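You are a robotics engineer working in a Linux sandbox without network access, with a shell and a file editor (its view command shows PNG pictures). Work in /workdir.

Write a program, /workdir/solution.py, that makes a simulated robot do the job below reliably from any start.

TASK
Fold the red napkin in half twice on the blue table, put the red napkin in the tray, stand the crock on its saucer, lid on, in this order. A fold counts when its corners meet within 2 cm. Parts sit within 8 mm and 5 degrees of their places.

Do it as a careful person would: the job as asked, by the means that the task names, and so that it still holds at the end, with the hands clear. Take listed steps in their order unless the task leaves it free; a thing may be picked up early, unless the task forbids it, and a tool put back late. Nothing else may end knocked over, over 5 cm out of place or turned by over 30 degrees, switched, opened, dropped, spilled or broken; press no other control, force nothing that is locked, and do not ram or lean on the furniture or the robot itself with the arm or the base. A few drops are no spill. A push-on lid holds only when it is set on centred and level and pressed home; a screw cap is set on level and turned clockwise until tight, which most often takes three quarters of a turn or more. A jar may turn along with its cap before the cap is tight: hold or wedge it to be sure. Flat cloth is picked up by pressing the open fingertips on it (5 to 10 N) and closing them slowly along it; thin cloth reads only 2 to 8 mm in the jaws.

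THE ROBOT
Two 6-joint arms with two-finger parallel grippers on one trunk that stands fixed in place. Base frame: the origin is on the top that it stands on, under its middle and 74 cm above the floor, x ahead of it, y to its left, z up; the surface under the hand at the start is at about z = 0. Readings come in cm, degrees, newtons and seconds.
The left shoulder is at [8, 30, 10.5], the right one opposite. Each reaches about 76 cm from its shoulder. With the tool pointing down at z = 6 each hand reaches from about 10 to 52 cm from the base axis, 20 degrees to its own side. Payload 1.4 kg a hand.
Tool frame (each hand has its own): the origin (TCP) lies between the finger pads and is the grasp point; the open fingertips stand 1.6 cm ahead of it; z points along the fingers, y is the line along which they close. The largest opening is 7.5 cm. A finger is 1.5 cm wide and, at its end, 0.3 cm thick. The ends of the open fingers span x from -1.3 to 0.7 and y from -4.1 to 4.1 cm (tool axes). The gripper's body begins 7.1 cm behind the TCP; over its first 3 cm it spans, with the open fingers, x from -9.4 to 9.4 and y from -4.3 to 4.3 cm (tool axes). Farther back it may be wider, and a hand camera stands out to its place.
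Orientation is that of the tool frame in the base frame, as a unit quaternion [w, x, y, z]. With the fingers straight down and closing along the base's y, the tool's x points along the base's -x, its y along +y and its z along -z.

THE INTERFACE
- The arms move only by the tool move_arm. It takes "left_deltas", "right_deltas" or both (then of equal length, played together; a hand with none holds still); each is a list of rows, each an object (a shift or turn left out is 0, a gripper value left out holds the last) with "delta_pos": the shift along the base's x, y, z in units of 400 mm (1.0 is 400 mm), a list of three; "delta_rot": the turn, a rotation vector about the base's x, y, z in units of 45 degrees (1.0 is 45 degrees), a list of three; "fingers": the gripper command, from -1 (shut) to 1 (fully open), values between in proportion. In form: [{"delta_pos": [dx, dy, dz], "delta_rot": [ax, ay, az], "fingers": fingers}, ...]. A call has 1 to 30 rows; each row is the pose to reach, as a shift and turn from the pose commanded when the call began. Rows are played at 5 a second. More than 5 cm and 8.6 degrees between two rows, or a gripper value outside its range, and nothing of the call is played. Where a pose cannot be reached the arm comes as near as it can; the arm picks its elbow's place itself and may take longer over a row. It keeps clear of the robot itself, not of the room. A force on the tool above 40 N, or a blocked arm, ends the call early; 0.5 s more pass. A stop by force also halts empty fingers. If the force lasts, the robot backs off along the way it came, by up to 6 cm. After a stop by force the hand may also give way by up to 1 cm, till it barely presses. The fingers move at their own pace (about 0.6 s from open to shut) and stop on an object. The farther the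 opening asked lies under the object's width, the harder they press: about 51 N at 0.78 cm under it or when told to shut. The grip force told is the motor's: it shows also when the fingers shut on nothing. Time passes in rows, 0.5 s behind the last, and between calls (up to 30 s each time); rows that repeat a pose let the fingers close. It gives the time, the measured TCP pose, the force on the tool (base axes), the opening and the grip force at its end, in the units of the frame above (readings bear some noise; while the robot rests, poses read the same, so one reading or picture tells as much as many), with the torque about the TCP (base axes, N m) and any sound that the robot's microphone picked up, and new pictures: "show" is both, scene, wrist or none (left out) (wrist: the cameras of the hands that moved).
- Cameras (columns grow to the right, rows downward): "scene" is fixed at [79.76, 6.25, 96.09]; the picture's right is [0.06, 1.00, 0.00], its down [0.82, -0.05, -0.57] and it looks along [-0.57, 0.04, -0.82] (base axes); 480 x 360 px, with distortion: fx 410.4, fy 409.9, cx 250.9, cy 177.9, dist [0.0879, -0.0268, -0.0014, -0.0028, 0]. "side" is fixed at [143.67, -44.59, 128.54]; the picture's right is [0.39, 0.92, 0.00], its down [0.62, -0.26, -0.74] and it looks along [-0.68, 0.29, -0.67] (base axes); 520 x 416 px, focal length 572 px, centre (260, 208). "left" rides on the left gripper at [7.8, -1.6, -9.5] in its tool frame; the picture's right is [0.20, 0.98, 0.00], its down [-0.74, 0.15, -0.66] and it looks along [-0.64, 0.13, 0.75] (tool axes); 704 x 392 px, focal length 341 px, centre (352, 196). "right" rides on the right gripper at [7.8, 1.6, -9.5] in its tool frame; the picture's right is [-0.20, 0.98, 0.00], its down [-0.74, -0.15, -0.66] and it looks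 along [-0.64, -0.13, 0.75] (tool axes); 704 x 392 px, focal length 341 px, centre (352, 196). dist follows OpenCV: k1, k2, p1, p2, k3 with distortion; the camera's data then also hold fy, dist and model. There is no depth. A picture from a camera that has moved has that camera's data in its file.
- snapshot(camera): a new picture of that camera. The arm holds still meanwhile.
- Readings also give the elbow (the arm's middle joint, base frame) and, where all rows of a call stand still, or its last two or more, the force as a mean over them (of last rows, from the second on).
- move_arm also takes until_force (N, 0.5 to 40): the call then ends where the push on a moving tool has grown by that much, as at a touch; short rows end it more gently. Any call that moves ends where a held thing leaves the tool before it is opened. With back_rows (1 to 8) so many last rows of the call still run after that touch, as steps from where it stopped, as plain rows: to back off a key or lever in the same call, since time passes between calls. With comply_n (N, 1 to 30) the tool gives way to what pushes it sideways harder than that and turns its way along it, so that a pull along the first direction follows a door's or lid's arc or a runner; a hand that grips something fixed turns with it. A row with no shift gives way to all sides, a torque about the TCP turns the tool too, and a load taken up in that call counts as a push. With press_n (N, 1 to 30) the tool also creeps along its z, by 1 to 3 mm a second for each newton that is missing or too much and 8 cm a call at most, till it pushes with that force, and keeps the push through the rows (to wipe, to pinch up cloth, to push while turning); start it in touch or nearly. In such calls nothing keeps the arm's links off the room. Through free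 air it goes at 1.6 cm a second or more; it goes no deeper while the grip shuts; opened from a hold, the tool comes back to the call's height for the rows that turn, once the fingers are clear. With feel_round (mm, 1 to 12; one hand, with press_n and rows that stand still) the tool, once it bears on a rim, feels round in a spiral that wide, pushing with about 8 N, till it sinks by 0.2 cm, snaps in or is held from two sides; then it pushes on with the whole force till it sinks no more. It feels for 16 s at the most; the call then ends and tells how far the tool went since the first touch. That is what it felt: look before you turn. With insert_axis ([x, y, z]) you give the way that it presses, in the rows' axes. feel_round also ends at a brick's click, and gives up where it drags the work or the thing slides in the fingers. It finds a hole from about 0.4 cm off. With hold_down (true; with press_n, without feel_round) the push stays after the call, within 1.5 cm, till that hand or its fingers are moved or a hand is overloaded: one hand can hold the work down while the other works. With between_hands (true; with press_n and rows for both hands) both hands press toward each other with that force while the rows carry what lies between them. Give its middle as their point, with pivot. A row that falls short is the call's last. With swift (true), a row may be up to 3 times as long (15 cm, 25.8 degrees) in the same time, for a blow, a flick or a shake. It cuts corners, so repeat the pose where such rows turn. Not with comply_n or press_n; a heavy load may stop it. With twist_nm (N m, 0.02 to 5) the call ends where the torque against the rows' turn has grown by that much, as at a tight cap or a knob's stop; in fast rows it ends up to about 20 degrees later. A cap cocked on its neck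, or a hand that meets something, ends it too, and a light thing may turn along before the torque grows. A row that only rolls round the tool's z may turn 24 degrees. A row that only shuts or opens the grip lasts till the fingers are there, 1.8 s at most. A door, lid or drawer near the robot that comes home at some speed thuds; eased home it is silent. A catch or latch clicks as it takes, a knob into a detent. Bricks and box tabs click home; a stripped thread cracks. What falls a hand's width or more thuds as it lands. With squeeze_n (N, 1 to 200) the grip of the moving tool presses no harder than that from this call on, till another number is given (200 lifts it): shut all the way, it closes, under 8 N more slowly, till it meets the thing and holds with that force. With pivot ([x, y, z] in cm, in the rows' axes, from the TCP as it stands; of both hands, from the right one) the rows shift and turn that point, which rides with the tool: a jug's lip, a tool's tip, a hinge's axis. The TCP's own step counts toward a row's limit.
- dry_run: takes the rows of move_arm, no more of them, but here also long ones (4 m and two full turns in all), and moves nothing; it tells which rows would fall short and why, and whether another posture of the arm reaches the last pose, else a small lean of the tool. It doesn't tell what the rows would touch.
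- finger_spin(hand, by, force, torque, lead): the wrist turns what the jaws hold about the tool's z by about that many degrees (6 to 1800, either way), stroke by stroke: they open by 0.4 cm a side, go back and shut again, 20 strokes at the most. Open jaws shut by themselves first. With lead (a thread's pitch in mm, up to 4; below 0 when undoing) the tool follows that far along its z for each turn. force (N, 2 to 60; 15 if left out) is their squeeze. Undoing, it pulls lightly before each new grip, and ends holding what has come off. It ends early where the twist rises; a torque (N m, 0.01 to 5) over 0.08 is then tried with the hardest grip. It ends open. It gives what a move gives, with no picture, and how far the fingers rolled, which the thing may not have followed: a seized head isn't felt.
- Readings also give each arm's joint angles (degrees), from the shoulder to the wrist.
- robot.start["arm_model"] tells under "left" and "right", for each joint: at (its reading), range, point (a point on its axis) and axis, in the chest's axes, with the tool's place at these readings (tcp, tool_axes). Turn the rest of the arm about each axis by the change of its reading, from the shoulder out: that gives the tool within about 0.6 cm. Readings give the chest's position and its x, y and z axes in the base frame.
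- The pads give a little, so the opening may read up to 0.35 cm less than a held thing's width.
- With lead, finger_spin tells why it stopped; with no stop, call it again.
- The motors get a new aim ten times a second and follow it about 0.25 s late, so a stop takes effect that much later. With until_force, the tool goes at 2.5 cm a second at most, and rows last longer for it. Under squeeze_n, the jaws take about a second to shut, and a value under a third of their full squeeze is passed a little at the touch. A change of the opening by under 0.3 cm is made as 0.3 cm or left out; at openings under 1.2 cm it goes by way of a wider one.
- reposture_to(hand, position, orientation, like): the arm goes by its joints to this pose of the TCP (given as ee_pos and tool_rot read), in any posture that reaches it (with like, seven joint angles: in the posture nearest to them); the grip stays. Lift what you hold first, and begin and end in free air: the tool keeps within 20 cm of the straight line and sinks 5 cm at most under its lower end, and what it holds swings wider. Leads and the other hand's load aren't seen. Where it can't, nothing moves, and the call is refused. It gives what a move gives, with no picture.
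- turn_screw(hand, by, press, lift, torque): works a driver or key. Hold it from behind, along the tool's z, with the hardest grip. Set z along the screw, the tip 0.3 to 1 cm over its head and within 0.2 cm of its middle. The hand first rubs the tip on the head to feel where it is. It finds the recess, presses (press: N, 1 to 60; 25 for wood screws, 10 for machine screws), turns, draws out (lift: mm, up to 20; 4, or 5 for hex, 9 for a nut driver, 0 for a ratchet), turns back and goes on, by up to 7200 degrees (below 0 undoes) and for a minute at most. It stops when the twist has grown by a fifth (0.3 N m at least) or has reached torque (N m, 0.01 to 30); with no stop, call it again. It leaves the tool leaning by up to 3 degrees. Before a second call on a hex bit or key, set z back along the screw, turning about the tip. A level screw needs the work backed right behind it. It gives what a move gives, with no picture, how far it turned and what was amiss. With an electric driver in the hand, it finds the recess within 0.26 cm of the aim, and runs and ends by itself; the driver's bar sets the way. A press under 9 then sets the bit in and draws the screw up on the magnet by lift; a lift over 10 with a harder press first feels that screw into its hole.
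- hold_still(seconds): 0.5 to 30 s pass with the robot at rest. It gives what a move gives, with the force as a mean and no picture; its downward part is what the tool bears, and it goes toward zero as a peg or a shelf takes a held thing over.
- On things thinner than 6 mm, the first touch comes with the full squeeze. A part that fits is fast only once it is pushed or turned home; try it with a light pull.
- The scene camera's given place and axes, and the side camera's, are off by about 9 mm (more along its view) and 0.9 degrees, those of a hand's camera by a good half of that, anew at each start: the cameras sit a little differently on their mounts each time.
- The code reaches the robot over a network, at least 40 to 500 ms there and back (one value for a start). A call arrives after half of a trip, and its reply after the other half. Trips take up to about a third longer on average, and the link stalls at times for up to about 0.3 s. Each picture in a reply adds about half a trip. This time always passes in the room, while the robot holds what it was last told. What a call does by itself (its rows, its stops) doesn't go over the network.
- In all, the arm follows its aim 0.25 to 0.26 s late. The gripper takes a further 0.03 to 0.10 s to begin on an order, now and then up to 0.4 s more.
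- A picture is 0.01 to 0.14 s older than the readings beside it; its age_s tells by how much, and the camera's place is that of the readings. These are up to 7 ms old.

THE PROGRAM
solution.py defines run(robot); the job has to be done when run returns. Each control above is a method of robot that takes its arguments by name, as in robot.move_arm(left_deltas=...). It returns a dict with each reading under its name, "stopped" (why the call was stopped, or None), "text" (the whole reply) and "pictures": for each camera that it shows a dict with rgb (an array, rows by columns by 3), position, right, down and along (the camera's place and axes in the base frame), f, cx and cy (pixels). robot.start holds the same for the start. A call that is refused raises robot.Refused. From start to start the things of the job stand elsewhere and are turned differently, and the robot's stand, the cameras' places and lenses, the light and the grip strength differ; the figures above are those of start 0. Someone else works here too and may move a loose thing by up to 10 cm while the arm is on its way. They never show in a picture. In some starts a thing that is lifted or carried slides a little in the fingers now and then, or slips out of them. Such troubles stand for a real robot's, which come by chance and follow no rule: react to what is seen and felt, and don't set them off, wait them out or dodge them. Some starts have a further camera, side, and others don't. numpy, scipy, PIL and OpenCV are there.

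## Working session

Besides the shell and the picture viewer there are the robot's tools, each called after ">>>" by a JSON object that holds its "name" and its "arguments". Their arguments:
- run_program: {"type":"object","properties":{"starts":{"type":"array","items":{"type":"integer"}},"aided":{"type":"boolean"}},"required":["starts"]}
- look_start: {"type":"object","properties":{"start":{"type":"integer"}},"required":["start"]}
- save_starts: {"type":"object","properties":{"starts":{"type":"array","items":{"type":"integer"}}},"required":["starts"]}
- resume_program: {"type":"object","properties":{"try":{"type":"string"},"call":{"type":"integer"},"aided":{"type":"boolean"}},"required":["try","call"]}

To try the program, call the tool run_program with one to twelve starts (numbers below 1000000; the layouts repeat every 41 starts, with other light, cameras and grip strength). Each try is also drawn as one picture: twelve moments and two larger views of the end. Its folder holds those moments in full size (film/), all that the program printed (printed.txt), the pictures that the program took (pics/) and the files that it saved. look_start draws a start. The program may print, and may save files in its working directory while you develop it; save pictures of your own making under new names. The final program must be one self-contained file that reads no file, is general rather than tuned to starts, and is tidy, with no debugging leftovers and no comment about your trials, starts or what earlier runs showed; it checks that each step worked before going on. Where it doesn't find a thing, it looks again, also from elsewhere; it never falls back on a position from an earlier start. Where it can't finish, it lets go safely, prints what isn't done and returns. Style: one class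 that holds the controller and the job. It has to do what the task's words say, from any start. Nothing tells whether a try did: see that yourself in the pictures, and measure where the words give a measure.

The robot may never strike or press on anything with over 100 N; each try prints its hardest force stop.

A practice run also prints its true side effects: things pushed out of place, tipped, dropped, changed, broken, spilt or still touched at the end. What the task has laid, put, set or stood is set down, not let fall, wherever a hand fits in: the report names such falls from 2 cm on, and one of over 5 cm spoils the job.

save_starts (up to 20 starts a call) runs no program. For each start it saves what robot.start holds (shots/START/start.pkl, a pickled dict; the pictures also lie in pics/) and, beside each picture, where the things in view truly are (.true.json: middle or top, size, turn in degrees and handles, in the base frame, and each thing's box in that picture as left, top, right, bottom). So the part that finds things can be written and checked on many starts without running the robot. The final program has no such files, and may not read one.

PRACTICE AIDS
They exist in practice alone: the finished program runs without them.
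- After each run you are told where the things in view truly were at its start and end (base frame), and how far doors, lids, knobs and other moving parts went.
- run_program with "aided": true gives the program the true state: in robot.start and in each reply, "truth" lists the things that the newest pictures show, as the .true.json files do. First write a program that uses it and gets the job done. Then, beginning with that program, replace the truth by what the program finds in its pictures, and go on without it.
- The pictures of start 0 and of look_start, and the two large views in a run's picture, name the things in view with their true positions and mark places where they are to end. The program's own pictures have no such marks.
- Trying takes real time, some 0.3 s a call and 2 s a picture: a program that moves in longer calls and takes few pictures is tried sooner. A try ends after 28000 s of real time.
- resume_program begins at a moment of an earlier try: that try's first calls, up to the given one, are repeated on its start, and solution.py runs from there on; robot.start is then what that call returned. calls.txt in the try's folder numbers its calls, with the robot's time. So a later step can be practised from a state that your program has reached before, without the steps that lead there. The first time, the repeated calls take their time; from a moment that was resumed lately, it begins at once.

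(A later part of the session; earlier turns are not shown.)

```bash
cd /workdir; cat dev/p5_spread.py
```

```text
    # ------------------------------------------------------------ room on the table

    def clearance(self, xy, things=STUFF):
        """Level distance from points to the nearest of these things or part of the robot's stand."""
        gaps = [distance_to(n, self.places[n], xy) for n in things] + [np.linalg.norm(xy, axis=-1) - 6]
        for hand in HANDS:
            local = np.abs(xy - BASE[hand]) - (4.5, 10)
            gaps.append(np.linalg.norm(np.maximum(local, 0), axis=-1) + np.minimum(local.max(-1), 0))
        return np.min(gaps, axis=0)

    def crockery(self):
        """The crock and the lid as balls."""
        return np.array([[*self.places["crock"][:2], 2, 6.5], [*self.places["lid"][:2], 0, 4.5]])

    def room(self, things):
        """The coarse map's points, and their distance from these things and the table's edge."""
        xy = plane(MAP_ORIGIN, MAP_STEP, MAP_SHAPE, 0)[..., :2]
        room = np.minimum(self.clearance(xy, things), self.inside + 1.5)
        return xy, np.where((self.inside > -1) & (xy[..., 0] > 0), room, -50).astype(np.float32)

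    def margin(self, xy):
        """How far the outermost of these points lies inside the table's edge."""
        return sample(self.inside, (np.reshape(xy, (-1, 2)) - MAP_ORIGIN)[:, ::-1] / MAP_STEP + 0.5, -1).min()

    def best_zone(self, things):
        """Merit, middle and turn of the best square among these things on which to lay the napkin out."""
        xy, room = self.room(things)
        grid = (np.indices((91, 91)) - 45.0).transpose(1, 2, 0) * MAP_STEP
        best = (-np.inf,)
        for angle in range(-50, 51, 5):
            axes = turn(UP, angle)[:2, :2]
            score = cv2.erode(room, (np.abs(grid @ axes).max(2) <= SIDE / 2).astype(np.uint8))
            score = np.minimum(score, 4) + 2 * np.minimum(score, 0)
            for hand, side in zip(HANDS, (1, -1)):
                near, far = (np.linalg.norm(xy + axes @ (u, 14 * side) - BASE[hand], axis=2) for u in (-14, 14))
                score = score - 0.1 * np.maximum(far - 46, 0) - 0.7 * np.maximum(np.maximum(near, far) - 57, 0)
                score = score - 0.25 * np.maximum(18 - near, 0)
                arm = xy + axes @ (-14, 14 * side) - BASE[hand]
                along = np.clip(-(arm @ BASE[hand]) / (arm ** 2).sum(2).clip(1), 0, 1)
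                score = score - 0.4 * np.maximum(16 - np.linalg.norm(BASE[hand] + along[..., None] * arm, axis=2), 0)
            best = max(best, (score.max() - abs(angle) / 15, *xy[np.unravel_index(score.argmax(), score.shape)], angle))
        return best

    def plan_zone(self):
        """Choose that square; the things that have to make way for it."""
        options = []
        for movable in ((), ("lid",), ("crock",), ("lid", "crock")):
            merit, *zone = self.best_zone([n for n in STUFF if n not in movable])
            options.append((merit - 4 * len(movable), zone, movable))
            if max(options)[0] > 3 - 4 * max(1, len(movable)):
                break
        merit, zone, movable = max(options)
        self.middle, self.axes = vec(*zone[:2], 0), turn(UP, zone[2])
        self.near = min(HANDS, key=lambda h: np.linalg.norm(self.middle[:2] - BASE[h]))
        self.far = OTHER[self.near]
        return movable

    def at(self, ahead, aside, z, hand):
        """A point given from the middle of that square; aside counts toward this hand's side."""
        return self.middle + self.axes @ vec(ahead, aside if hand == "left" else -aside, z)

    # ------------------------------------------------------------ handling cloth

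    def hidden(self, camera):
        """Balls of the arms that stand between a camera and the table."""
        return [ball for h in HANDS for ball in body(h, self.angles(h) + self.errors[h][:6])[:6 if h == camera else None]
                if h != camera or ball[2] < 15]

    def map_napkin(self, hands, guess, matters=None, sharp=3.2):
        """Picture the napkin, which should lie about a ring of points, till its outline is known where it matters."""
        points = plane(guess.mean(0)[:2] - CELL * CELLS / 2, CELL, (CELLS, CELLS), guess[0, 2])
        evidence, red = np.zeros((2, CELLS, CELLS)), np.zeros((CELLS, CELLS))
        used = {h: [] for h in hands}
        wanted = guess
        for k in range(4):
            hand = min(hands, key=lambda h: np.linalg.norm(wanted.mean(0)[:2] - BASE[h]) + 12 * len(used[h]))
            used[hand].append(self.lookout(hand, wanted, 0.0, used[hand]))
            views = self.visit({hand: used[hand][-1]}, 0.0)
            if not k:
                views.append(self.look("scene"))
                self.watch(views[-1])
            for view in views:
                new = cloth_evidence(view, points, self.hidden(view["name"]))
                evidence, red = np.maximum(evidence, new[:2]), np.where(new[0] > evidence[0], new[2], red)
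            mask = silhouette(*evidence)
            if mask.sum() * CELL ** 2 > 30:
                edge = cv2.morphologyEx(mask, cv2.MORPH_GRADIENT, np.ones((7, 7), np.uint8)) > 0
                wanted = points[edge & (evidence.max(0) < sharp)]
                wanted = wanted[matters(wanted[:, :2])] if matters else wanted
                if len(wanted) < 40:
                    break
        if mask.sum() * CELL ** 2 <= 30:
            raise Unfinished("the napkin is not to be seen")
        self.places["napkin"] = points[mask > 0].mean(0)
        return shape_of(points[..., :2], mask, red)

    def stance(self, hand, point, across, opening, other=None, askew=90, roll=0, overhang=-0.3, slant=(0, 0)):
        """The tool's turn for a pinch at a point, closing as nearly along a direction as it can; or None."""
        others = body(OTHER[hand], self.aimed(OTHER[hand]) if other is None else other)
        options = []
        for step in range(0, 360, 10):
            yaw, off = heading(across) + 90 + step, abs(wrap(step, 180))
            fingers = point + np.outer((-1, 1), turn(UP, yaw)[:2, 1]) * opening / 2
            rim = distance_to("tray", self.places["tray"], np.vstack([fingers, fingers + 1.2 * turn(UP, yaw)[:2, 0]]))
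            room = min(self.clearance(fingers, RIMS).min() - 1, self.margin(fingers) + overhang, max(rim.min() - 0.9, -rim.max() - 1.8))
            cost = off / 20 + abs(wrap(yaw - heading(point - BASE[hand]) - roll)) / 100 + 3 * max(0, 1.0 - room)
            if off <= askew and room > 0.3:
                options += [(cost + abs(lean - turn(UP, yaw)[:2, 0] @ slant) / 15, yaw, lean) for lean in range(-30, 41, 5)]
        for cost, yaw, lean in sorted(options):
            R = tool(yaw, lean)
            low, high = (self.exactly(hand, vec(*point, z) - 1.6 * R[:, 2], R) for z in (-1, 4))
            if low is not None and high is not None and gap(low, others) > APART and gap(low[6:-1], self.crockery()) > 0.5:
                return R
        return None

    def edge_grip(self, hand, edge, way, opening, layers=1, **options):
        """The grip with one finger on the cloth and one on the table beside its edge; or None."""
        point = edge + opening / 4 * way
        R = self.stance(hand, point, way, opening, **options)
        return None if R is None else Grip(point, dipped(R, -6.5 * (layers + 2 * math.hypot(*R[:2, 2])) / opening * way), way)

    def both(self, grip):
        """Grips for the two hands at once, by a function of a hand and the other's posture; or None."""
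        grips, other = {}, REST[self.near]
        for hand in (self.far, self.near):
            grips[hand] = grip(hand, other)
            if grips[hand] is None:
                return None
            other = self.command(hand, vec(*grips[hand].point, 1.5), grips[hand].turn)
        return grips

    def nudge(self, shifts, step=2.5, **options):
        """Shift the hands' aims, keeping what settle() has made up for."""
        ways = {}
        for hand, shift in shifts.items():
            p, R = self.true(hand, self.aimed(hand))
            ways[hand] = [(p + shift, R)]
        return self.glide(ways, step=step, **options)

    def tip(self, hand):
        p, R = self.pose(hand)
        return p + 1.6 * R[:, 2]

    def level(self, xy):
        """Height of what lies under a point: the table or the tray's floor."""
        return 0.6 if distance_to("tray", self.places["tray"], xy[:2]) < 0 else 0.0

    def press(self, grips, opening, within=0.3, firmer=0.0):
        """Set the fingertips down at each hand's point and turn, and press; how far they were sent below the touch."""
        # A leaning finger touches with its edge and slides ahead; the arm gives, which raises the finger farther from its base.
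        touch = {h: vec(*(xy - 1.5 * R[:2, 2]), self.level(xy) + 0.5 * abs(R[2, 0])) for h, (xy, R, _) in grips.items()}
        turns = {h: dipped(R, (1.1 + 2 * firmer) * unit(xy - BASE[h])) for h, (xy, R, _) in grips.items()}
        above = lambda z: {h: (touch[h] + z * UP - 1.6 * R[:, 2], R) for h, R in turns.items()}
        self.swing({h: self.command(h, *self.within_reach(h, *pose)) for h, pose in above(9).items()}, {h: opening for h in grips})
        self.glide({h: [pose] for h, pose in above(2.5).items()}, step=3.0)
        self.settle(above(2.5), within, tries=2)
        if any(np.linalg.norm((self.tip(h) - touch[h])[:2]) > 1.2 for h in grips):
            self.nudge({h: 7 * UP for h in grips})
            raise Unfinished("a hand did not get to the napkin")
        depth = {h: 0.3 + firmer + 0.024 * np.linalg.norm(grip.point - BASE[h]) for h, grip in grips.items()}
        self.nudge({h: (touch[h][2] - depth[h] - self.tip(h)[2]) * UP for h in grips}, step=0.8)
        more = {h: min(0.7, (10 - self.state[h + "_force"][2]) / 8) for h in grips if self.state[h + "_force"][2] < 7}
        if more:
            self.nudge({h: -d * UP for h, d in more.items()})
        return {h: d + more.get(h, 0) for h, d in depth.items()}

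    def slide(self, grips, widths, share=0.5):
        """Take the pressed fingers through these openings while the one farther into the cloth stays; where that one is."""
        tracks, spots = {}, {}
        for hand, grip in grips.items():
            p, R = self.true(hand, self.aimed(hand))
            inner = R[:, 1] * np.sign(R[:2, 1] @ grip.way) * (1, 1, 0)
            spots[hand] = self.tip(hand) + self.jaws[hand] / 2 * inner
            q, tracks[hand] = self.aimed(hand), []
            for width in widths:
                ahead = self.posture(hand, p + share * (self.jaws[hand] - width) * inner, R)
                q = q if ahead is None or np.abs(ahead - q).max() > 6.5 else ahead
                tracks[hand].append(q)
        self.play(tracks, {h: widths for h in grips})
        return spots

    def pinch(self, grips, opening, share=0.5, **options):
        """Press the open fingertips on the cloth, shut them slowly and lift a little; where the cloth was taken."""
        depth = self.press(grips, opening, **options)
        self.holding.update(grips)
        widths = np.linspace(opening, 1.3, math.ceil((opening - 1.3) / (1.1 if share else 1.5)) + 1)[1:]
        spots = self.slide(grips, np.r_[widths, [0] * (3 if share else 1)], share)
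        self.nudge({h: vec(*2 * share * grip.way, 2.5 + depth[h]) for h, grip in grips.items()})
        return spots

    def holds(self, hand):
        return self.jaws[hand] == 0 and self.width(hand) > 0.04

    def let_go(self, hands, opening=4.0):
        """Open, draw the fingers back and make sure that no cloth has stayed on them."""
        low = {h: self.pose(h) for h in hands}
        ways = {h: [(p - 4 * R[:, 2] + z * UP, R) for z in (0, 5)] for h, (p, R) in low.items()}
        self.holding.difference_update(hands)
        for attempt in range(4):
            self.hold({h: opening for h in hands})
            self.glide({h: [self.within_reach(h, *pose) for pose in ways[h]] for h in hands}, step=3.0)
            self.hold({h: 0 for h in hands})
            hands = [h for h in hands if self.holds(h)]
            if not hands:
                return
            self.glide({h: [(low[h][0] + UP, low[h][1])] for h in hands}, step=3.0)
            opening = (1.5, 7.5, 4.0, 4.0)[attempt]
        raise Unfinished("the napkin clings to a finger")

    def carry(self, ways, step=4.0, rest=0):
        """Take the fingertips that hold the napkin through these points, each with the tool's turn if the arm reaches so."""
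        poses = {h: [] for h in ways}
        for stop in zip(*ways.values()):
            shift = self.leeway([(h, p - 1.6 * R[:, 2], R) for h, (p, R) in zip(ways, stop)])
            for hand, (p, R) in zip(ways, stop):
                R = self.true(hand, self.command(hand, p + shift - 1.6 * R[:, 2], R))[1]
                poses[hand].append((p + shift - 1.6 * R[:, 2], R))
        self.glide(poses, step=step, rest=rest)
        if self.state["stopped"] or not all(map(self.holds, ways)):
            raise Unfinished("the napkin slipped out of the fingers")

    def radial(self, hand, p, lean=15):
        return tool(heading(p[:2] - BASE[hand]), lean)

    def put_down(self):
        """Lower whatever the hands may still hold of the napkin onto the table, and clear them."""
        hands = sorted(self.holding)
        idle = [h for h in HANDS if h not in hands]
        if idle:
            self.nudge({h: max(0.1, 10 - self.tip(h)[2]) * UP for h in idle})
            self.rest(*idle)
        if hands:
            if max(self.tip(h)[2] for h in hands) > 7:
                ends = {h: self.at(-5, 11, 3, h) for h in hands}
                self.glide({h: [(p + 1.6 * UP, self.radial(h, p))] for h, p in ends.items()})
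            self.let_go(hands)

    # ------------------------------------------------------------ laying the napkin out

    def take(self, hand, shape, merit, inset=0.0, missed=0, **options):
        """Pinch the napkin at, or so far inside, the best tip of its outline that can be got at; where it is held."""
        for opening, layers in ((4.0, 1), (5.0, 1.8), (6.0, 2.5), (4.5, 0.7), (7.0, 2.0))[missed:]:
            score = merit(shape.rim) + 6 * pointed(shape)
            for _ in range(12):
                tip = shape.rim[score.argmax()]
                way = inward(shape, tip)
                grip = self.edge_grip(hand, tip + inset * way, way, opening, 0 if inset else layers, **options)
                if grip:
                    break
                score[np.linalg.norm(shape.rim - tip, axis=1) < 3] -= 100
            else:
                break
            spot = self.pinch({hand: grip}, opening)[hand]
            if self.width(hand) > 0.11:
                return spot
            self.let_go([hand])
            shape = self.map_napkin([hand], ring(tip, 8, 0.3), lambda xy: np.linalg.norm(xy - tip, axis=1) < 9)
        raise Unfinished("the napkin could not be pinched")

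    def stretch(self, middle, turns, span):
        """Draw the hands apart until the cloth between them is taut; the span at which it is."""
        while True:
            self.carry({h: [(middle + self.axes[:, 1] * side * span / 2, turns[h])] for h, side in zip(HANDS, (1, -1))}, rest=1)
            got = (self.tip("left") - self.tip("right")) @ self.axes[:, 1]
            if span - got > 2.5 or span > 39.5:
                return got
            span += 4.5

    def lay_out(self, square=False):
        """Lift the napkin with both hands and lay it on the table toward the robot; how far apart they hold it.

        If they hold two neighbouring corners squarely, the tools turn with the cloth, so that its edge stays straight.
        """
        def pair(ahead, z, span):
            edge = max(12, span / 2)
            return {self.far: self.at(ahead, edge, z, self.far), self.near: self.at(ahead, edge - span, z, self.far)}

        def turns(slope):
            if not square:
                return {h: self.radial(h, self.at(-5, 12, 0, h)) for h in HANDS}
            down, across = turn(self.axes[:, 1], slope) @ self.axes[:, 0], {h: self.middle - self.at(0, 1, 0, h) for h in HANDS}
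            return {h: aligned(sense[h] * (across[h] - down), -UP) for h in HANDS}

        def through(*stops, **options):
            self.carry({h: [(pair(ahead, z, span)[h], turns(slope)[h]) for ahead, z, slope in stops] for h in HANDS}, **options)
        tips = {h: self.tip(h) for h in HANDS}
        sense = {h: np.sign(self.pose(h)[1][:, 0] @ (tips[OTHER[h]] - tips[h])) for h in HANDS}
        span = np.linalg.norm((tips["left"] - tips["right"])[:2])
        raised = pair(4, 33, span - 2)
        self.carry({h: [(vec(*(0.96 * tips[h] + 0.04 * tips[OTHER[h]])[:2], 16), self.pose(h)[1]), (raised[h], turns(90)[h])]
                    for h in HANDS})
        span = self.stretch(sum(raised.values()) / 2, turns(90), span + 2) + 0.3
        deep, low = (29, 1.5) if span < 33 else (25, 3.5)
        first, last = deep - 5, -13.5
        while np.linalg.norm(pair(first, 0, span)[self.far][:2] - BASE[self.far]) > 71:
            first -= 1
        last += max(0, self.leeway([(h, p + 1.6 * UP, turns(0)[h]) for h, p in pair(last, low, span).items()])[0])
        through((first, deep + 3, 90), rest=3)
        # Unless it is to stay, the far side is drawn in further, to where it is easily pinched.
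        rise = 0 if square else 2 * max(0, last + deep - 11)
        through((first - 3, deep - 1, 80), (last + 9, 8 + rise / 2, 40), (last, low + rise, 0), (last, low, 0), step=3.0)
        return span

    def lift_heap(self, hand, shape):
        """Take the napkin by a part that sticks out or, if it is folded, by its top layer, and let it hang."""
        def merit(rim):
            cramped = 3 * np.maximum(4 - np.abs(self.clearance(rim)), 0)
            reach = np.linalg.norm(rim - BASE[hand], axis=1)
            return np.linalg.norm(rim - rim.mean(0), axis=1) - cramped - np.maximum(np.abs(reach - 36) - 16, 0)
        self.rest(OTHER[hand])
        loose, self.loose = self.loose, None
        if loose is None:
            here = self.take(hand, shape, merit)
        else:
            here = self.take(hand, shape, lambda rim: -np.linalg.norm(rim - nearest(loose, BASE[hand]), axis=1), inset=2.8)
        self.carry({hand: [(vec(*(0.8 * here + 0.2 * self.middle)[:2], 30), self.radial(hand, here))]})

    def draw_out(self, shape):
        """Let the heap hang from one hand and trail it on the table; the other hand takes the corner that hung lowest."""
        near, far = self.near, self.far
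        if np.linalg.norm(shape.rim - BASE[near], axis=1).min() > 50:
            self.lift_heap(far, shape)
            self.carry({far: [(p, self.radial(far, self.middle)) for p in (self.at(0, 12, 42, far), self.at(0, -3, 4, far))]})
            self.let_go([far])
            self.rest(far)
            shape = self.map_napkin([near], ring(self.middle, 12, 0.3))
        self.lift_heap(near, shape)
        top, end = self.at(2, 24, 40, far), self.at(-4, -20, 9, far)
        self.carry({near: [(p, self.radial(near, top)) for p in (self.at(2, 10, 45, far), top)]}, rest=3)
        self.carry({near: [(end, tool(0.6 * heading(top - end) + 0.4 * heading(end[:2] - BASE[near]), 25))]})
        way = unit((top - end)[:2])
        shape = self.map_napkin([far], ring(self.at(0, 5, 0, far), 9, 0.3), lambda xy: (xy - end[:2]) @ way > 12)
        self.take(far, shape, lambda rim: rim @ way)

    def take_next(self, shape, way):
        """With the free hand take the corner, one side's length from the held one, that lies farthest along a way."""
        held = self.tip(self.far)[:2]

        def merit(rim):
            return rim @ way - 3 * np.maximum(np.abs(np.linalg.norm(rim - held, axis=1) - 26.5) - 5, 0)
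        self.take(self.near, shape, merit)

    def side_corners(self, shape, ks):
        """The tips of the outline at two corners, if they are a side's length apart with straight cloth between; else None."""
        box = corners(shape, self.axes[:, 0])
        a, b = box[list(ks)]
        along = unit(a - b)
        edge = shape.rim[np.abs((shape.rim - a) @ (-along[1], along[0])) < 8]
        if abs(np.linalg.norm(a - b) - SIDE) < 2.5 and blunt(shape, (a, b)).max() < 2.8 and ragged(edge, box) < 2 and shape.area > 550:
            return {"left": nearest(shape.rim, a), "right": nearest(shape.rim, b)}
        return None

    def open_out(self):
        """Lay the napkin out from both hands, going from corner to corner till it hangs by one of its sides."""
        ahead = self.axes[:2, 0]
        for again in (True, True, True, False):
            span = self.lay_out()
            self.let_go([self.near])
            held = self.tip(self.far)[:2]
            shape = self.map_napkin([self.near], ring(self.at(6, 0, 0, self.far), 15, 0.3), lambda xy: (xy - held) @ ahead > 10)
            if not again or (span < SIDE + 3 or shape.area > 700) and self.side_corners(shape, FAR):
                break
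            self.take_next(shape, ahead)
        self.let_go([self.far])

    def side_grips(self, shape, tips):
        """Grips on two neighbouring corners, rolled so that the tools can turn with the cloth; or None."""
        return self.both(lambda h, other: self.edge_grip(h, tips[h], inward(shape, tips[h]), 4.0, other=other,
                                                         askew=50, roll=self.roll(h)))

    def roll(self, hand):
        return math.copysign(90, (self.at(0, 14, 0, hand)[:2] - BASE[hand]) @ self.axes[:2, 1])

    def take_side(self, grips):
        """Take two neighbouring corners, one with each hand."""
        self.pinch(grips, 4.0, share=0)
        for hand in [h for h in HANDS if self.width(h) <= 0.11]:
            self.let_go([hand])
            point = grips[hand].point
            shape = self.map_napkin([hand], ring(point, 8, 0.3), lambda xy: np.linalg.norm(xy - point, axis=1) < 9)
            self.take(hand, shape, lambda rim: -np.linalg.norm(rim - point, axis=1), roll=self.roll(hand))

    def stroke(self, grips):
        """One finger of each hand holds the cloth down while the other slides out toward its edge."""
        self.rest(*[h for h in HANDS if h not in grips])
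        depth = self.press(grips, 1.3)
        self.slide(grips, np.linspace(1.3, 7.0, 6)[1:], share=0.65)
        self.nudge({h: (6 + depth[h]) * UP for h in grips})

    def smooth(self, ends):
        """Stroke the cloth flat toward these ends, each a point and the way into the cloth; two at once if the hands reach."""
        def grip(hand, end, inner, other):
            for angle in (0, 20, -20, 40, -40):
                way = turn(UP, angle)[:2, :2] @ inner
                R = self.stance(hand, end + 1.7 * inner + 0.5 * way, way, 6.0, other, askew=10, overhang=9)
                if R is not None and self.margin(end + 5 * way) > 0.8:
                    return Grip(end + 1.7 * inner + 3.5 * way, dipped(R, 1.8 * way), way)
            return None
        grips = len(ends) == 2 and self.both(lambda h, other: grip(h, *ends[HANDS.index(h)], other))
        if grips:
            return self.stroke(grips)
        for end, inner in ends:
            for hand in sorted(HANDS, key=lambda h: abs(np.linalg.norm(end - BASE[h]) - 36)):
                found = grip(hand, end, inner, REST[OTHER[hand]])
                if found:
                    self.stroke({hand: found})
                    break

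    def lies_flat(self, shape, box):
        return np.abs(sides(box) - SIDE).max() < 1.5 and blunt(shape, box).max() < 2.6 and ragged(shape.rim, box) < 1.6

    def spread(self):
        """Lay the napkin out flat; its outline, its corners and the grips for its first fold."""
        guess, order, strokes = ring(self.places["napkin"], 11, 0.3), [FAR, NEAR], 0
        for _ in range(16):
            shape = self.map_napkin(HANDS, guess)
            if self.disturbed:
                self.make_room()
                continue
            box, guess = corners(shape, self.axes[:, 0]), ring(self.middle, 19, 0.3)
            tips = {ks: self.side_corners(shape, ks) for ks in order}
            grips = {ks: tips[ks] and self.side_grips(shape, tips[ks]) for ks in order}
            if grips[NEAR] and self.lies_flat(shape, box):
                curled = blunt(shape, box) > (1.0, 1.4, 9)[strokes]
                if not curled.any():
                    return shape, box, grips[NEAR]
                for ks in (FAR, NEAR):
                    self.smooth([(box[k], diagonal(box, k)) for k in ks if curled[k]])
                strokes += 1
                continue
            strokes = 0
            if any(grips.values()):
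                order.sort(key=lambda ks: not grips[ks])
                self.take_side(grips[order[0]])
                self.lay_out(square=True)
                self.let_go(HANDS, 3.0)
                order.reverse()
                continue
            if shape.area > 650:
                across = unit((self.at(0, -1, 0, self.far) - self.middle)[:2])
                self.rest(self.near)
                self.take(self.far, shape, lambda rim: rim @ (0.5 * self.axes[:2, 0] - across))
                self.take_next(shape, across)
            else:
                self.draw_out(shape)
            self.open_out()
            order = [FAR, NEAR]
        raise Unfinished("the napkin would not lie flat")
```

```bash
cd /workdir; cat dev/p6_fold.py; cat dev/p8_job.py; cat dev/main.py
```

```text
    # ------------------------------------------------------------ folding

    TILT, EDGE, KIND, GRIP = 30, 6.0, "edge", 5.0

    def release(self, hands):
        self.let_go(hands, 3.0)

    def carry_over(self, hands, way, goals):
        """Carry the pinched side over in an arc and let it go; goals() tells where the fingertips are to end by now."""
        def poses(hand, goal, stops):
            """The tool's x turns over with the cloth, but is kept from standing steeply."""
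            start, x = starts[hand], first[hand]
            half, level = np.linalg.norm(goal - start) / 2, np.sign(x @ axis) * abs(x[:2] @ way) ** 3 * axis
            return [(vec(*(start + s * (goal - start)), max(z * half, 2.3)),
                     aligned(turn(axis, slope) @ x + math.sin(math.radians(slope)) * level, turn(axis, tilt * s) @ -UP))
                    for s, z, slope in stops]
        axis, starts = np.cross(UP, vec(*way, 0)), {h: self.tip(h)[:2] for h in hands}
        first = {h: unit(self.pose(h)[1][:, 0] * (1, 1, 0)) for h in hands}
        tilt = 30 if len(hands) == 2 else self.TILT
        for stops in (((0.2, 0.45, 60), (0.5, 0.9, 90)), ((0.75, 0.52, 120), (0.9, 0.25, 155), (1, 0, 180))):
            ways = {h: poses(h, goal, stops) for h, goal in goals().items()}
            self.carry(ways, step=2.2)
        turns = {h: self.true(h, self.aimed(h))[1] for h in hands}
        self.settle({h: (ways[h][-1][0] - 1.6 * R[:, 2], R) for h, R in turns.items()}, tries=2)
        self.release(hands)

    def folded(self, guess, height):
        """The outline of the folded napkin, and its corners in the order of those guessed."""
        shape = self.map_napkin(HANDS, ring(guess.mean(0), 0.4 * sides(guess).max() + 4, height), sharp=6.0)
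        box = corners(shape, self.axes[:, 0])
        box = min((np.roll(box, k, 0)[::step] for k in range(4) for step in (1, -1)), key=lambda b: np.linalg.norm(b - guess))
        self.loose = box[:1] if sides(guess).max() < 24 else box[list(FAR)]
        return shape, box

    def check(self, shape, box, length, marks):
        """Make sure that the layers lie on each other; marks tells how the pattern runs at the top layer's corners."""
        short = [(pattern(shape, box, k) - mark + 0.6) % CHECK - 0.6 for k, mark in marks.items()]
        if np.abs(sides(box) - (SIDE / 2, length, SIDE / 2, length)).max() > 1.3 or ragged(shape.rim, box) > 1.0 \
                or np.linalg.norm(short, axis=1).max() > 1.5:
            raise Unfinished("the napkin's corners do not meet")

    def fold_once(self, square, grips):
        """Carry the near corners of the flat napkin over to the far ones, which the pinch draws along a little."""
        def goals():
            after = self.look("scene")
            found = [drift(before, after, p) for p in square[list(FAR)]]
            fit, shift = max(found, key=lambda f: f[0])
            if fit > 0.8:
                ends.append(square[list(FAR)] + [s if f > 0.8 and np.linalg.norm(s - shift) < 2.2 else shift for f, s in found])
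            if not ends:
                raise Unfinished("the napkin has left its place")
            return {h: ends[-1].mean(0) + (side * span / 2, -3.1) @ square_to(ends[-1], way) for h, side in zip(HANDS, (1, -1))}
        way, ends = unit(square[0] + square[3] - square[1] - square[2]), []
        self.rest(*HANDS)
        before = self.look("scene")
        self.take_side(grips)
        span = np.linalg.norm(self.tip("left") - self.tip("right"))
        self.carry_over(HANDS, way, goals)
        self.loose = ends[-1]
        return ends[-1][[0, 0, 1, 1]] - np.outer((0, 1, 1, 0), SIDE / 2 * square_to(ends[-1], way)[1])

    def awkward(self, hand, points):
        return np.maximum(0, np.abs(np.linalg.norm(np.reshape(points, (-1, 2)) - BASE[hand], axis=1) - 33) - 9).sum()

    def shifts(self, box):
        """The shifts by which the folded napkin can be slid over the table, each with a cost for the way and the place."""
        found, room = [], self.clearance(border(box)).min()
        for shift in 2.0 * (np.indices((17, 17)).reshape(2, -1).T - 8):
            passing = [self.clearance(border(box + s * shift)).min() for s in (0.25, 0.5, 0.75, 1)]
            if not shift.any() or min(passing) > min(0.5, room - 1) and self.margin(box + shift) > 0:
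                found.append((shift, 3 * max(0, 3.5 - passing[-1]) + 0.1 * np.linalg.norm(shift) + 3 * shift.any()))
        return found

    def haul(self, hand, point):
        """How awkward it is for a hand to take the napkin at a point and bring it to the tray."""
        return self.awkward(hand, point) + 3 * max(0, np.linalg.norm(self.places["tray"][:2] - BASE[hand]) - 52)

    def second_fold(self, box, shifts):
        """The best way to fold the doubled napkin after one of these shifts: shift, hand, grip, and which corners go to which."""
        options = []
        for n, (shift, cost) in enumerate(shifts):
            middle = box.mean(0) + shift
            cost += min(self.haul(h, middle) for h in HANDS) / 2
            for ks in ((0, 1, 3, 2), (3, 2, 0, 1)):
                ends = (box[list(ks)] + shift).reshape(2, 2, 2).mean(1)
                facing = unit(ends[0] - middle) @ unit(self.places["tray"][:2] - middle)
                options += [(cost + self.awkward(h, ends) + 40 * max(0, 0.3 - facing), n, h, ks) for h in HANDS]
        for _, n, hand, ks in sorted(options):
            start, end = (box[list(ks)] + shifts[n][0]).reshape(2, 2, 2)
            way, rested = square_to(start, end[0] - start[0])[1], REST[OTHER[hand]]
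            grip = self.edge_grip(hand, start.mean(0), way, self.EDGE, 2, other=rested, askew=10)
            if grip and self.stance(hand, end.mean(0) - 4 * way, way, 3.0, rested, askew=10) is not None:
                return shifts[n][0], hand, grip, ks
        raise Unfinished("the doubled napkin is out of reach")

    def crease(self, box):
        """The middle of the quartered napkin's last fold, and the way from there into the cloth."""
        return (box[2:].mean(0), square_to(box[2:], box[0] - box[3])[1]) if self.KIND == "edge" else (box[2], diagonal(box, 2))

    def tray_grip(self, box, shifts):
        """The best way to take the quartered napkin by its last fold after one of these shifts: shift, hand and grip."""
        edge, inner = self.crease(box)
        options = [(cost + self.haul(h, edge + shift), n, h) for n, (shift, cost) in enumerate(shifts) for h in HANDS]
        for _, n, hand in sorted(options)[:100]:
            grip = self.edge_grip(hand, edge + shifts[n][0], inner, self.GRIP, 4, other=REST[OTHER[hand]], askew=20)
            if grip and np.linalg.norm(self.places["tray"][:2] - BASE[hand]) < 65:
                return shifts[n][0], hand, grip
        raise Unfinished("the folded napkin is out of reach")

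    def shove(self, box, shift):
        """Slide the folded napkin over the table with the fingertips; where its corners should be then."""
        point, across = box.mean(0) + 2.5 * unit(shift), unit(box[0] - box[3])
        for hand in sorted(HANDS, key=lambda h: np.linalg.norm(point - BASE[h])):
            R = self.stance(hand, point, across, 7.5, REST[OTHER[hand]], askew=30)
            if R is not None:
                self.rest(OTHER[hand])
                depth = self.press({hand: Grip(point, R, across)}, 7.5)[hand]
                self.nudge({hand: vec(*shift, 0)}, step=1.2)
                self.nudge({hand: (7 + depth) * UP})
                return box + shift
        return box

    def square_up(self, box, marks):
        """Bring the doubled napkin to a good place for its second fold, stroke its corners flat and check them."""
        for k in range(3):
            shift = self.second_fold(box, self.shifts(box))[0]
            if k and not shift.any():
                break
            box = self.folded(self.shove(box, shift) if shift.any() else box, 0.6)[1]
        self.smooth([(box[k], diagonal(box, k)) for k in FAR])
        shape, box = self.folded(box, 0.6)
        self.check(shape, box, SIDE, {0: marks[1], 3: marks[2]})
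        return box

    def fold_again(self, box, marks):
        """Carry one end of the doubled napkin over to the other; its corners then, from the open one along that end."""
        _, hand, grip, ks = self.second_fold(box, [(np.zeros(2), 0)])
        start, end = box[list(ks)].reshape(2, 2, 2)
        self.rest(OTHER[hand])
        spot = self.pinch({hand: grip}, self.EDGE, within=0.15)[hand][:2]
        if self.width(hand) <= 0.11:
            raise Unfinished("the doubled napkin could not be pinched")
        way = square_to(start + end, grip.way)[1]
        goal = end[0] + (square_to(start, way) @ (spot - start[0]) * (1, -1) + (0.5, 0.4)) @ square_to(end, way)
        self.carry_over([hand], way, lambda: {hand: goal})
        box = np.vstack([end, end[::-1] - SIDE / 2 * way])
        self.smooth([(end.mean(0) - 0.8 * way, -way)])
        self.smooth([(box[0], diagonal(box, 0))])
        shape, box = self.folded(box, 1.0)
        self.check(shape, box, SIDE / 2, {0: marks[ks[0]]})
        return box, marks[ks[0]]

    def to_tray(self, box, mark):
        """Take the quartered napkin by its last fold and draw it over the rim into the middle of the tray."""
        shift, hand, grip = self.tray_grip(box, self.shifts(box))
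        if shift.any():
            box = self.folded(self.shove(box, shift), 1.0)[1]
            _, hand, grip = self.tray_grip(box, [(np.zeros(2), 0)])
        self.rest(OTHER[hand])
        self.locate("tray", hand)
        tray, inner = self.places["tray"], grip.way
        spot = self.pinch({hand: grip}, self.GRIP, within=0.2)[hand][:2]
        if self.width(hand) <= 0.11:
            raise Unfinished("the folded napkin could not be pinched")
        R, lead = self.pose(hand)[1], np.linalg.norm(spot - box.mean(0))
        way = max((turn(UP, tray[2] + 90 * k + 45 * (self.KIND != "edge"))[:2, 0] for k in range(4)),
                  key=lambda w: w @ (unit(tray[:2] - spot) - 0.5 * inner))
        end, spin = tray[:2] + (lead + 0.3) * way, turn(UP, heading(way) - heading(-inner))
        far = np.linalg.norm(end - spot)
        curve = bezier([spot, spot - far / 4 * inner, end - far / 2.5 * way, end], 9)
        left = np.r_[np.cumsum(np.linalg.norm(np.diff(curve, axis=0), axis=1)[::-1])[::-1], 0]
        stops = []
        for k in range(1, 9):
            ahead = unit(curve[min(k + 1, 8)] - curve[k - 1]) if k < 8 else way
            upright = tool(heading(R[:, 1]) - 90 + wrap(heading(way) - heading(-inner)) * min(1, k / 6))
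            stops.append((vec(*curve[k], min(6.0, 2.9 + left[k] / 3)), turn(np.cross(UP, vec(*ahead, 0)), 30 * min(1, k / 3)) @ upright))
        self.carry({hand: stops}, step=2.0)
        self.release([hand])
        box = tray[:2] + (box - box.mean(0)) @ spin[:2, :2].T
        box = self.folded(box, 1.6)[1]
        edge, inner = self.crease(box)
        self.smooth([(edge + (7.3 if self.KIND == "edge" else 8.0) * inner, -inner)])
        self.smooth([(box[0], diagonal(box, 0))])
        shape, box = self.folded(box, 1.6)
        if distance_to("tray", tray, box).max() > -0.6:
            raise Unfinished("the napkin did not get into the tray")
        self.check(shape, box, SIDE / 2, {0: mark})
        return box

    def fold_and_store(self):
        shape, square, grips = self.spread()
        marks = [pattern(shape, square, k) for k in range(4)]
        box = self.square_up(self.fold_once(square, grips), marks)
        return self.to_tray(*self.fold_again(box, marks))

    # ------------------------------------------------------------ the job

    def prepare(self):
        self.survey()
        self.make_room()

    def make_room(self):
        for name in self.plan_zone():
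            self.make_way(name)
        self.disturbed = False

    def napkin(self, attempts=7):
        """Fold the napkin twice and put it in the tray; from the beginning again if a check fails."""
        for left in reversed(range(attempts)):
            try:
                return self.fold_and_store()
            except Unfinished:
                self.put_down()
                if not left:
                    raise
                self.search("napkin")

    def do(self):
        steps = [("finding the things", self.prepare),
                 ("folding the napkin and putting it in the tray", self.napkin),
                 ("standing the crock on its saucer", lambda: self.stack("crock", "saucer", WELL)),
                 ("putting the lid on", lambda: self.stack("lid", "crock", SEAT))]
        try:
            while steps:
                steps[0][1]()
                steps.pop(0)
        except Unfinished as trouble:
            print(f"Stopped: {trouble}. Not done: {'; '.join(name for name, _ in steps)}.")
            self.put_down()
        self.swing(REST)


def run(robot):
    Job(robot).do()
```

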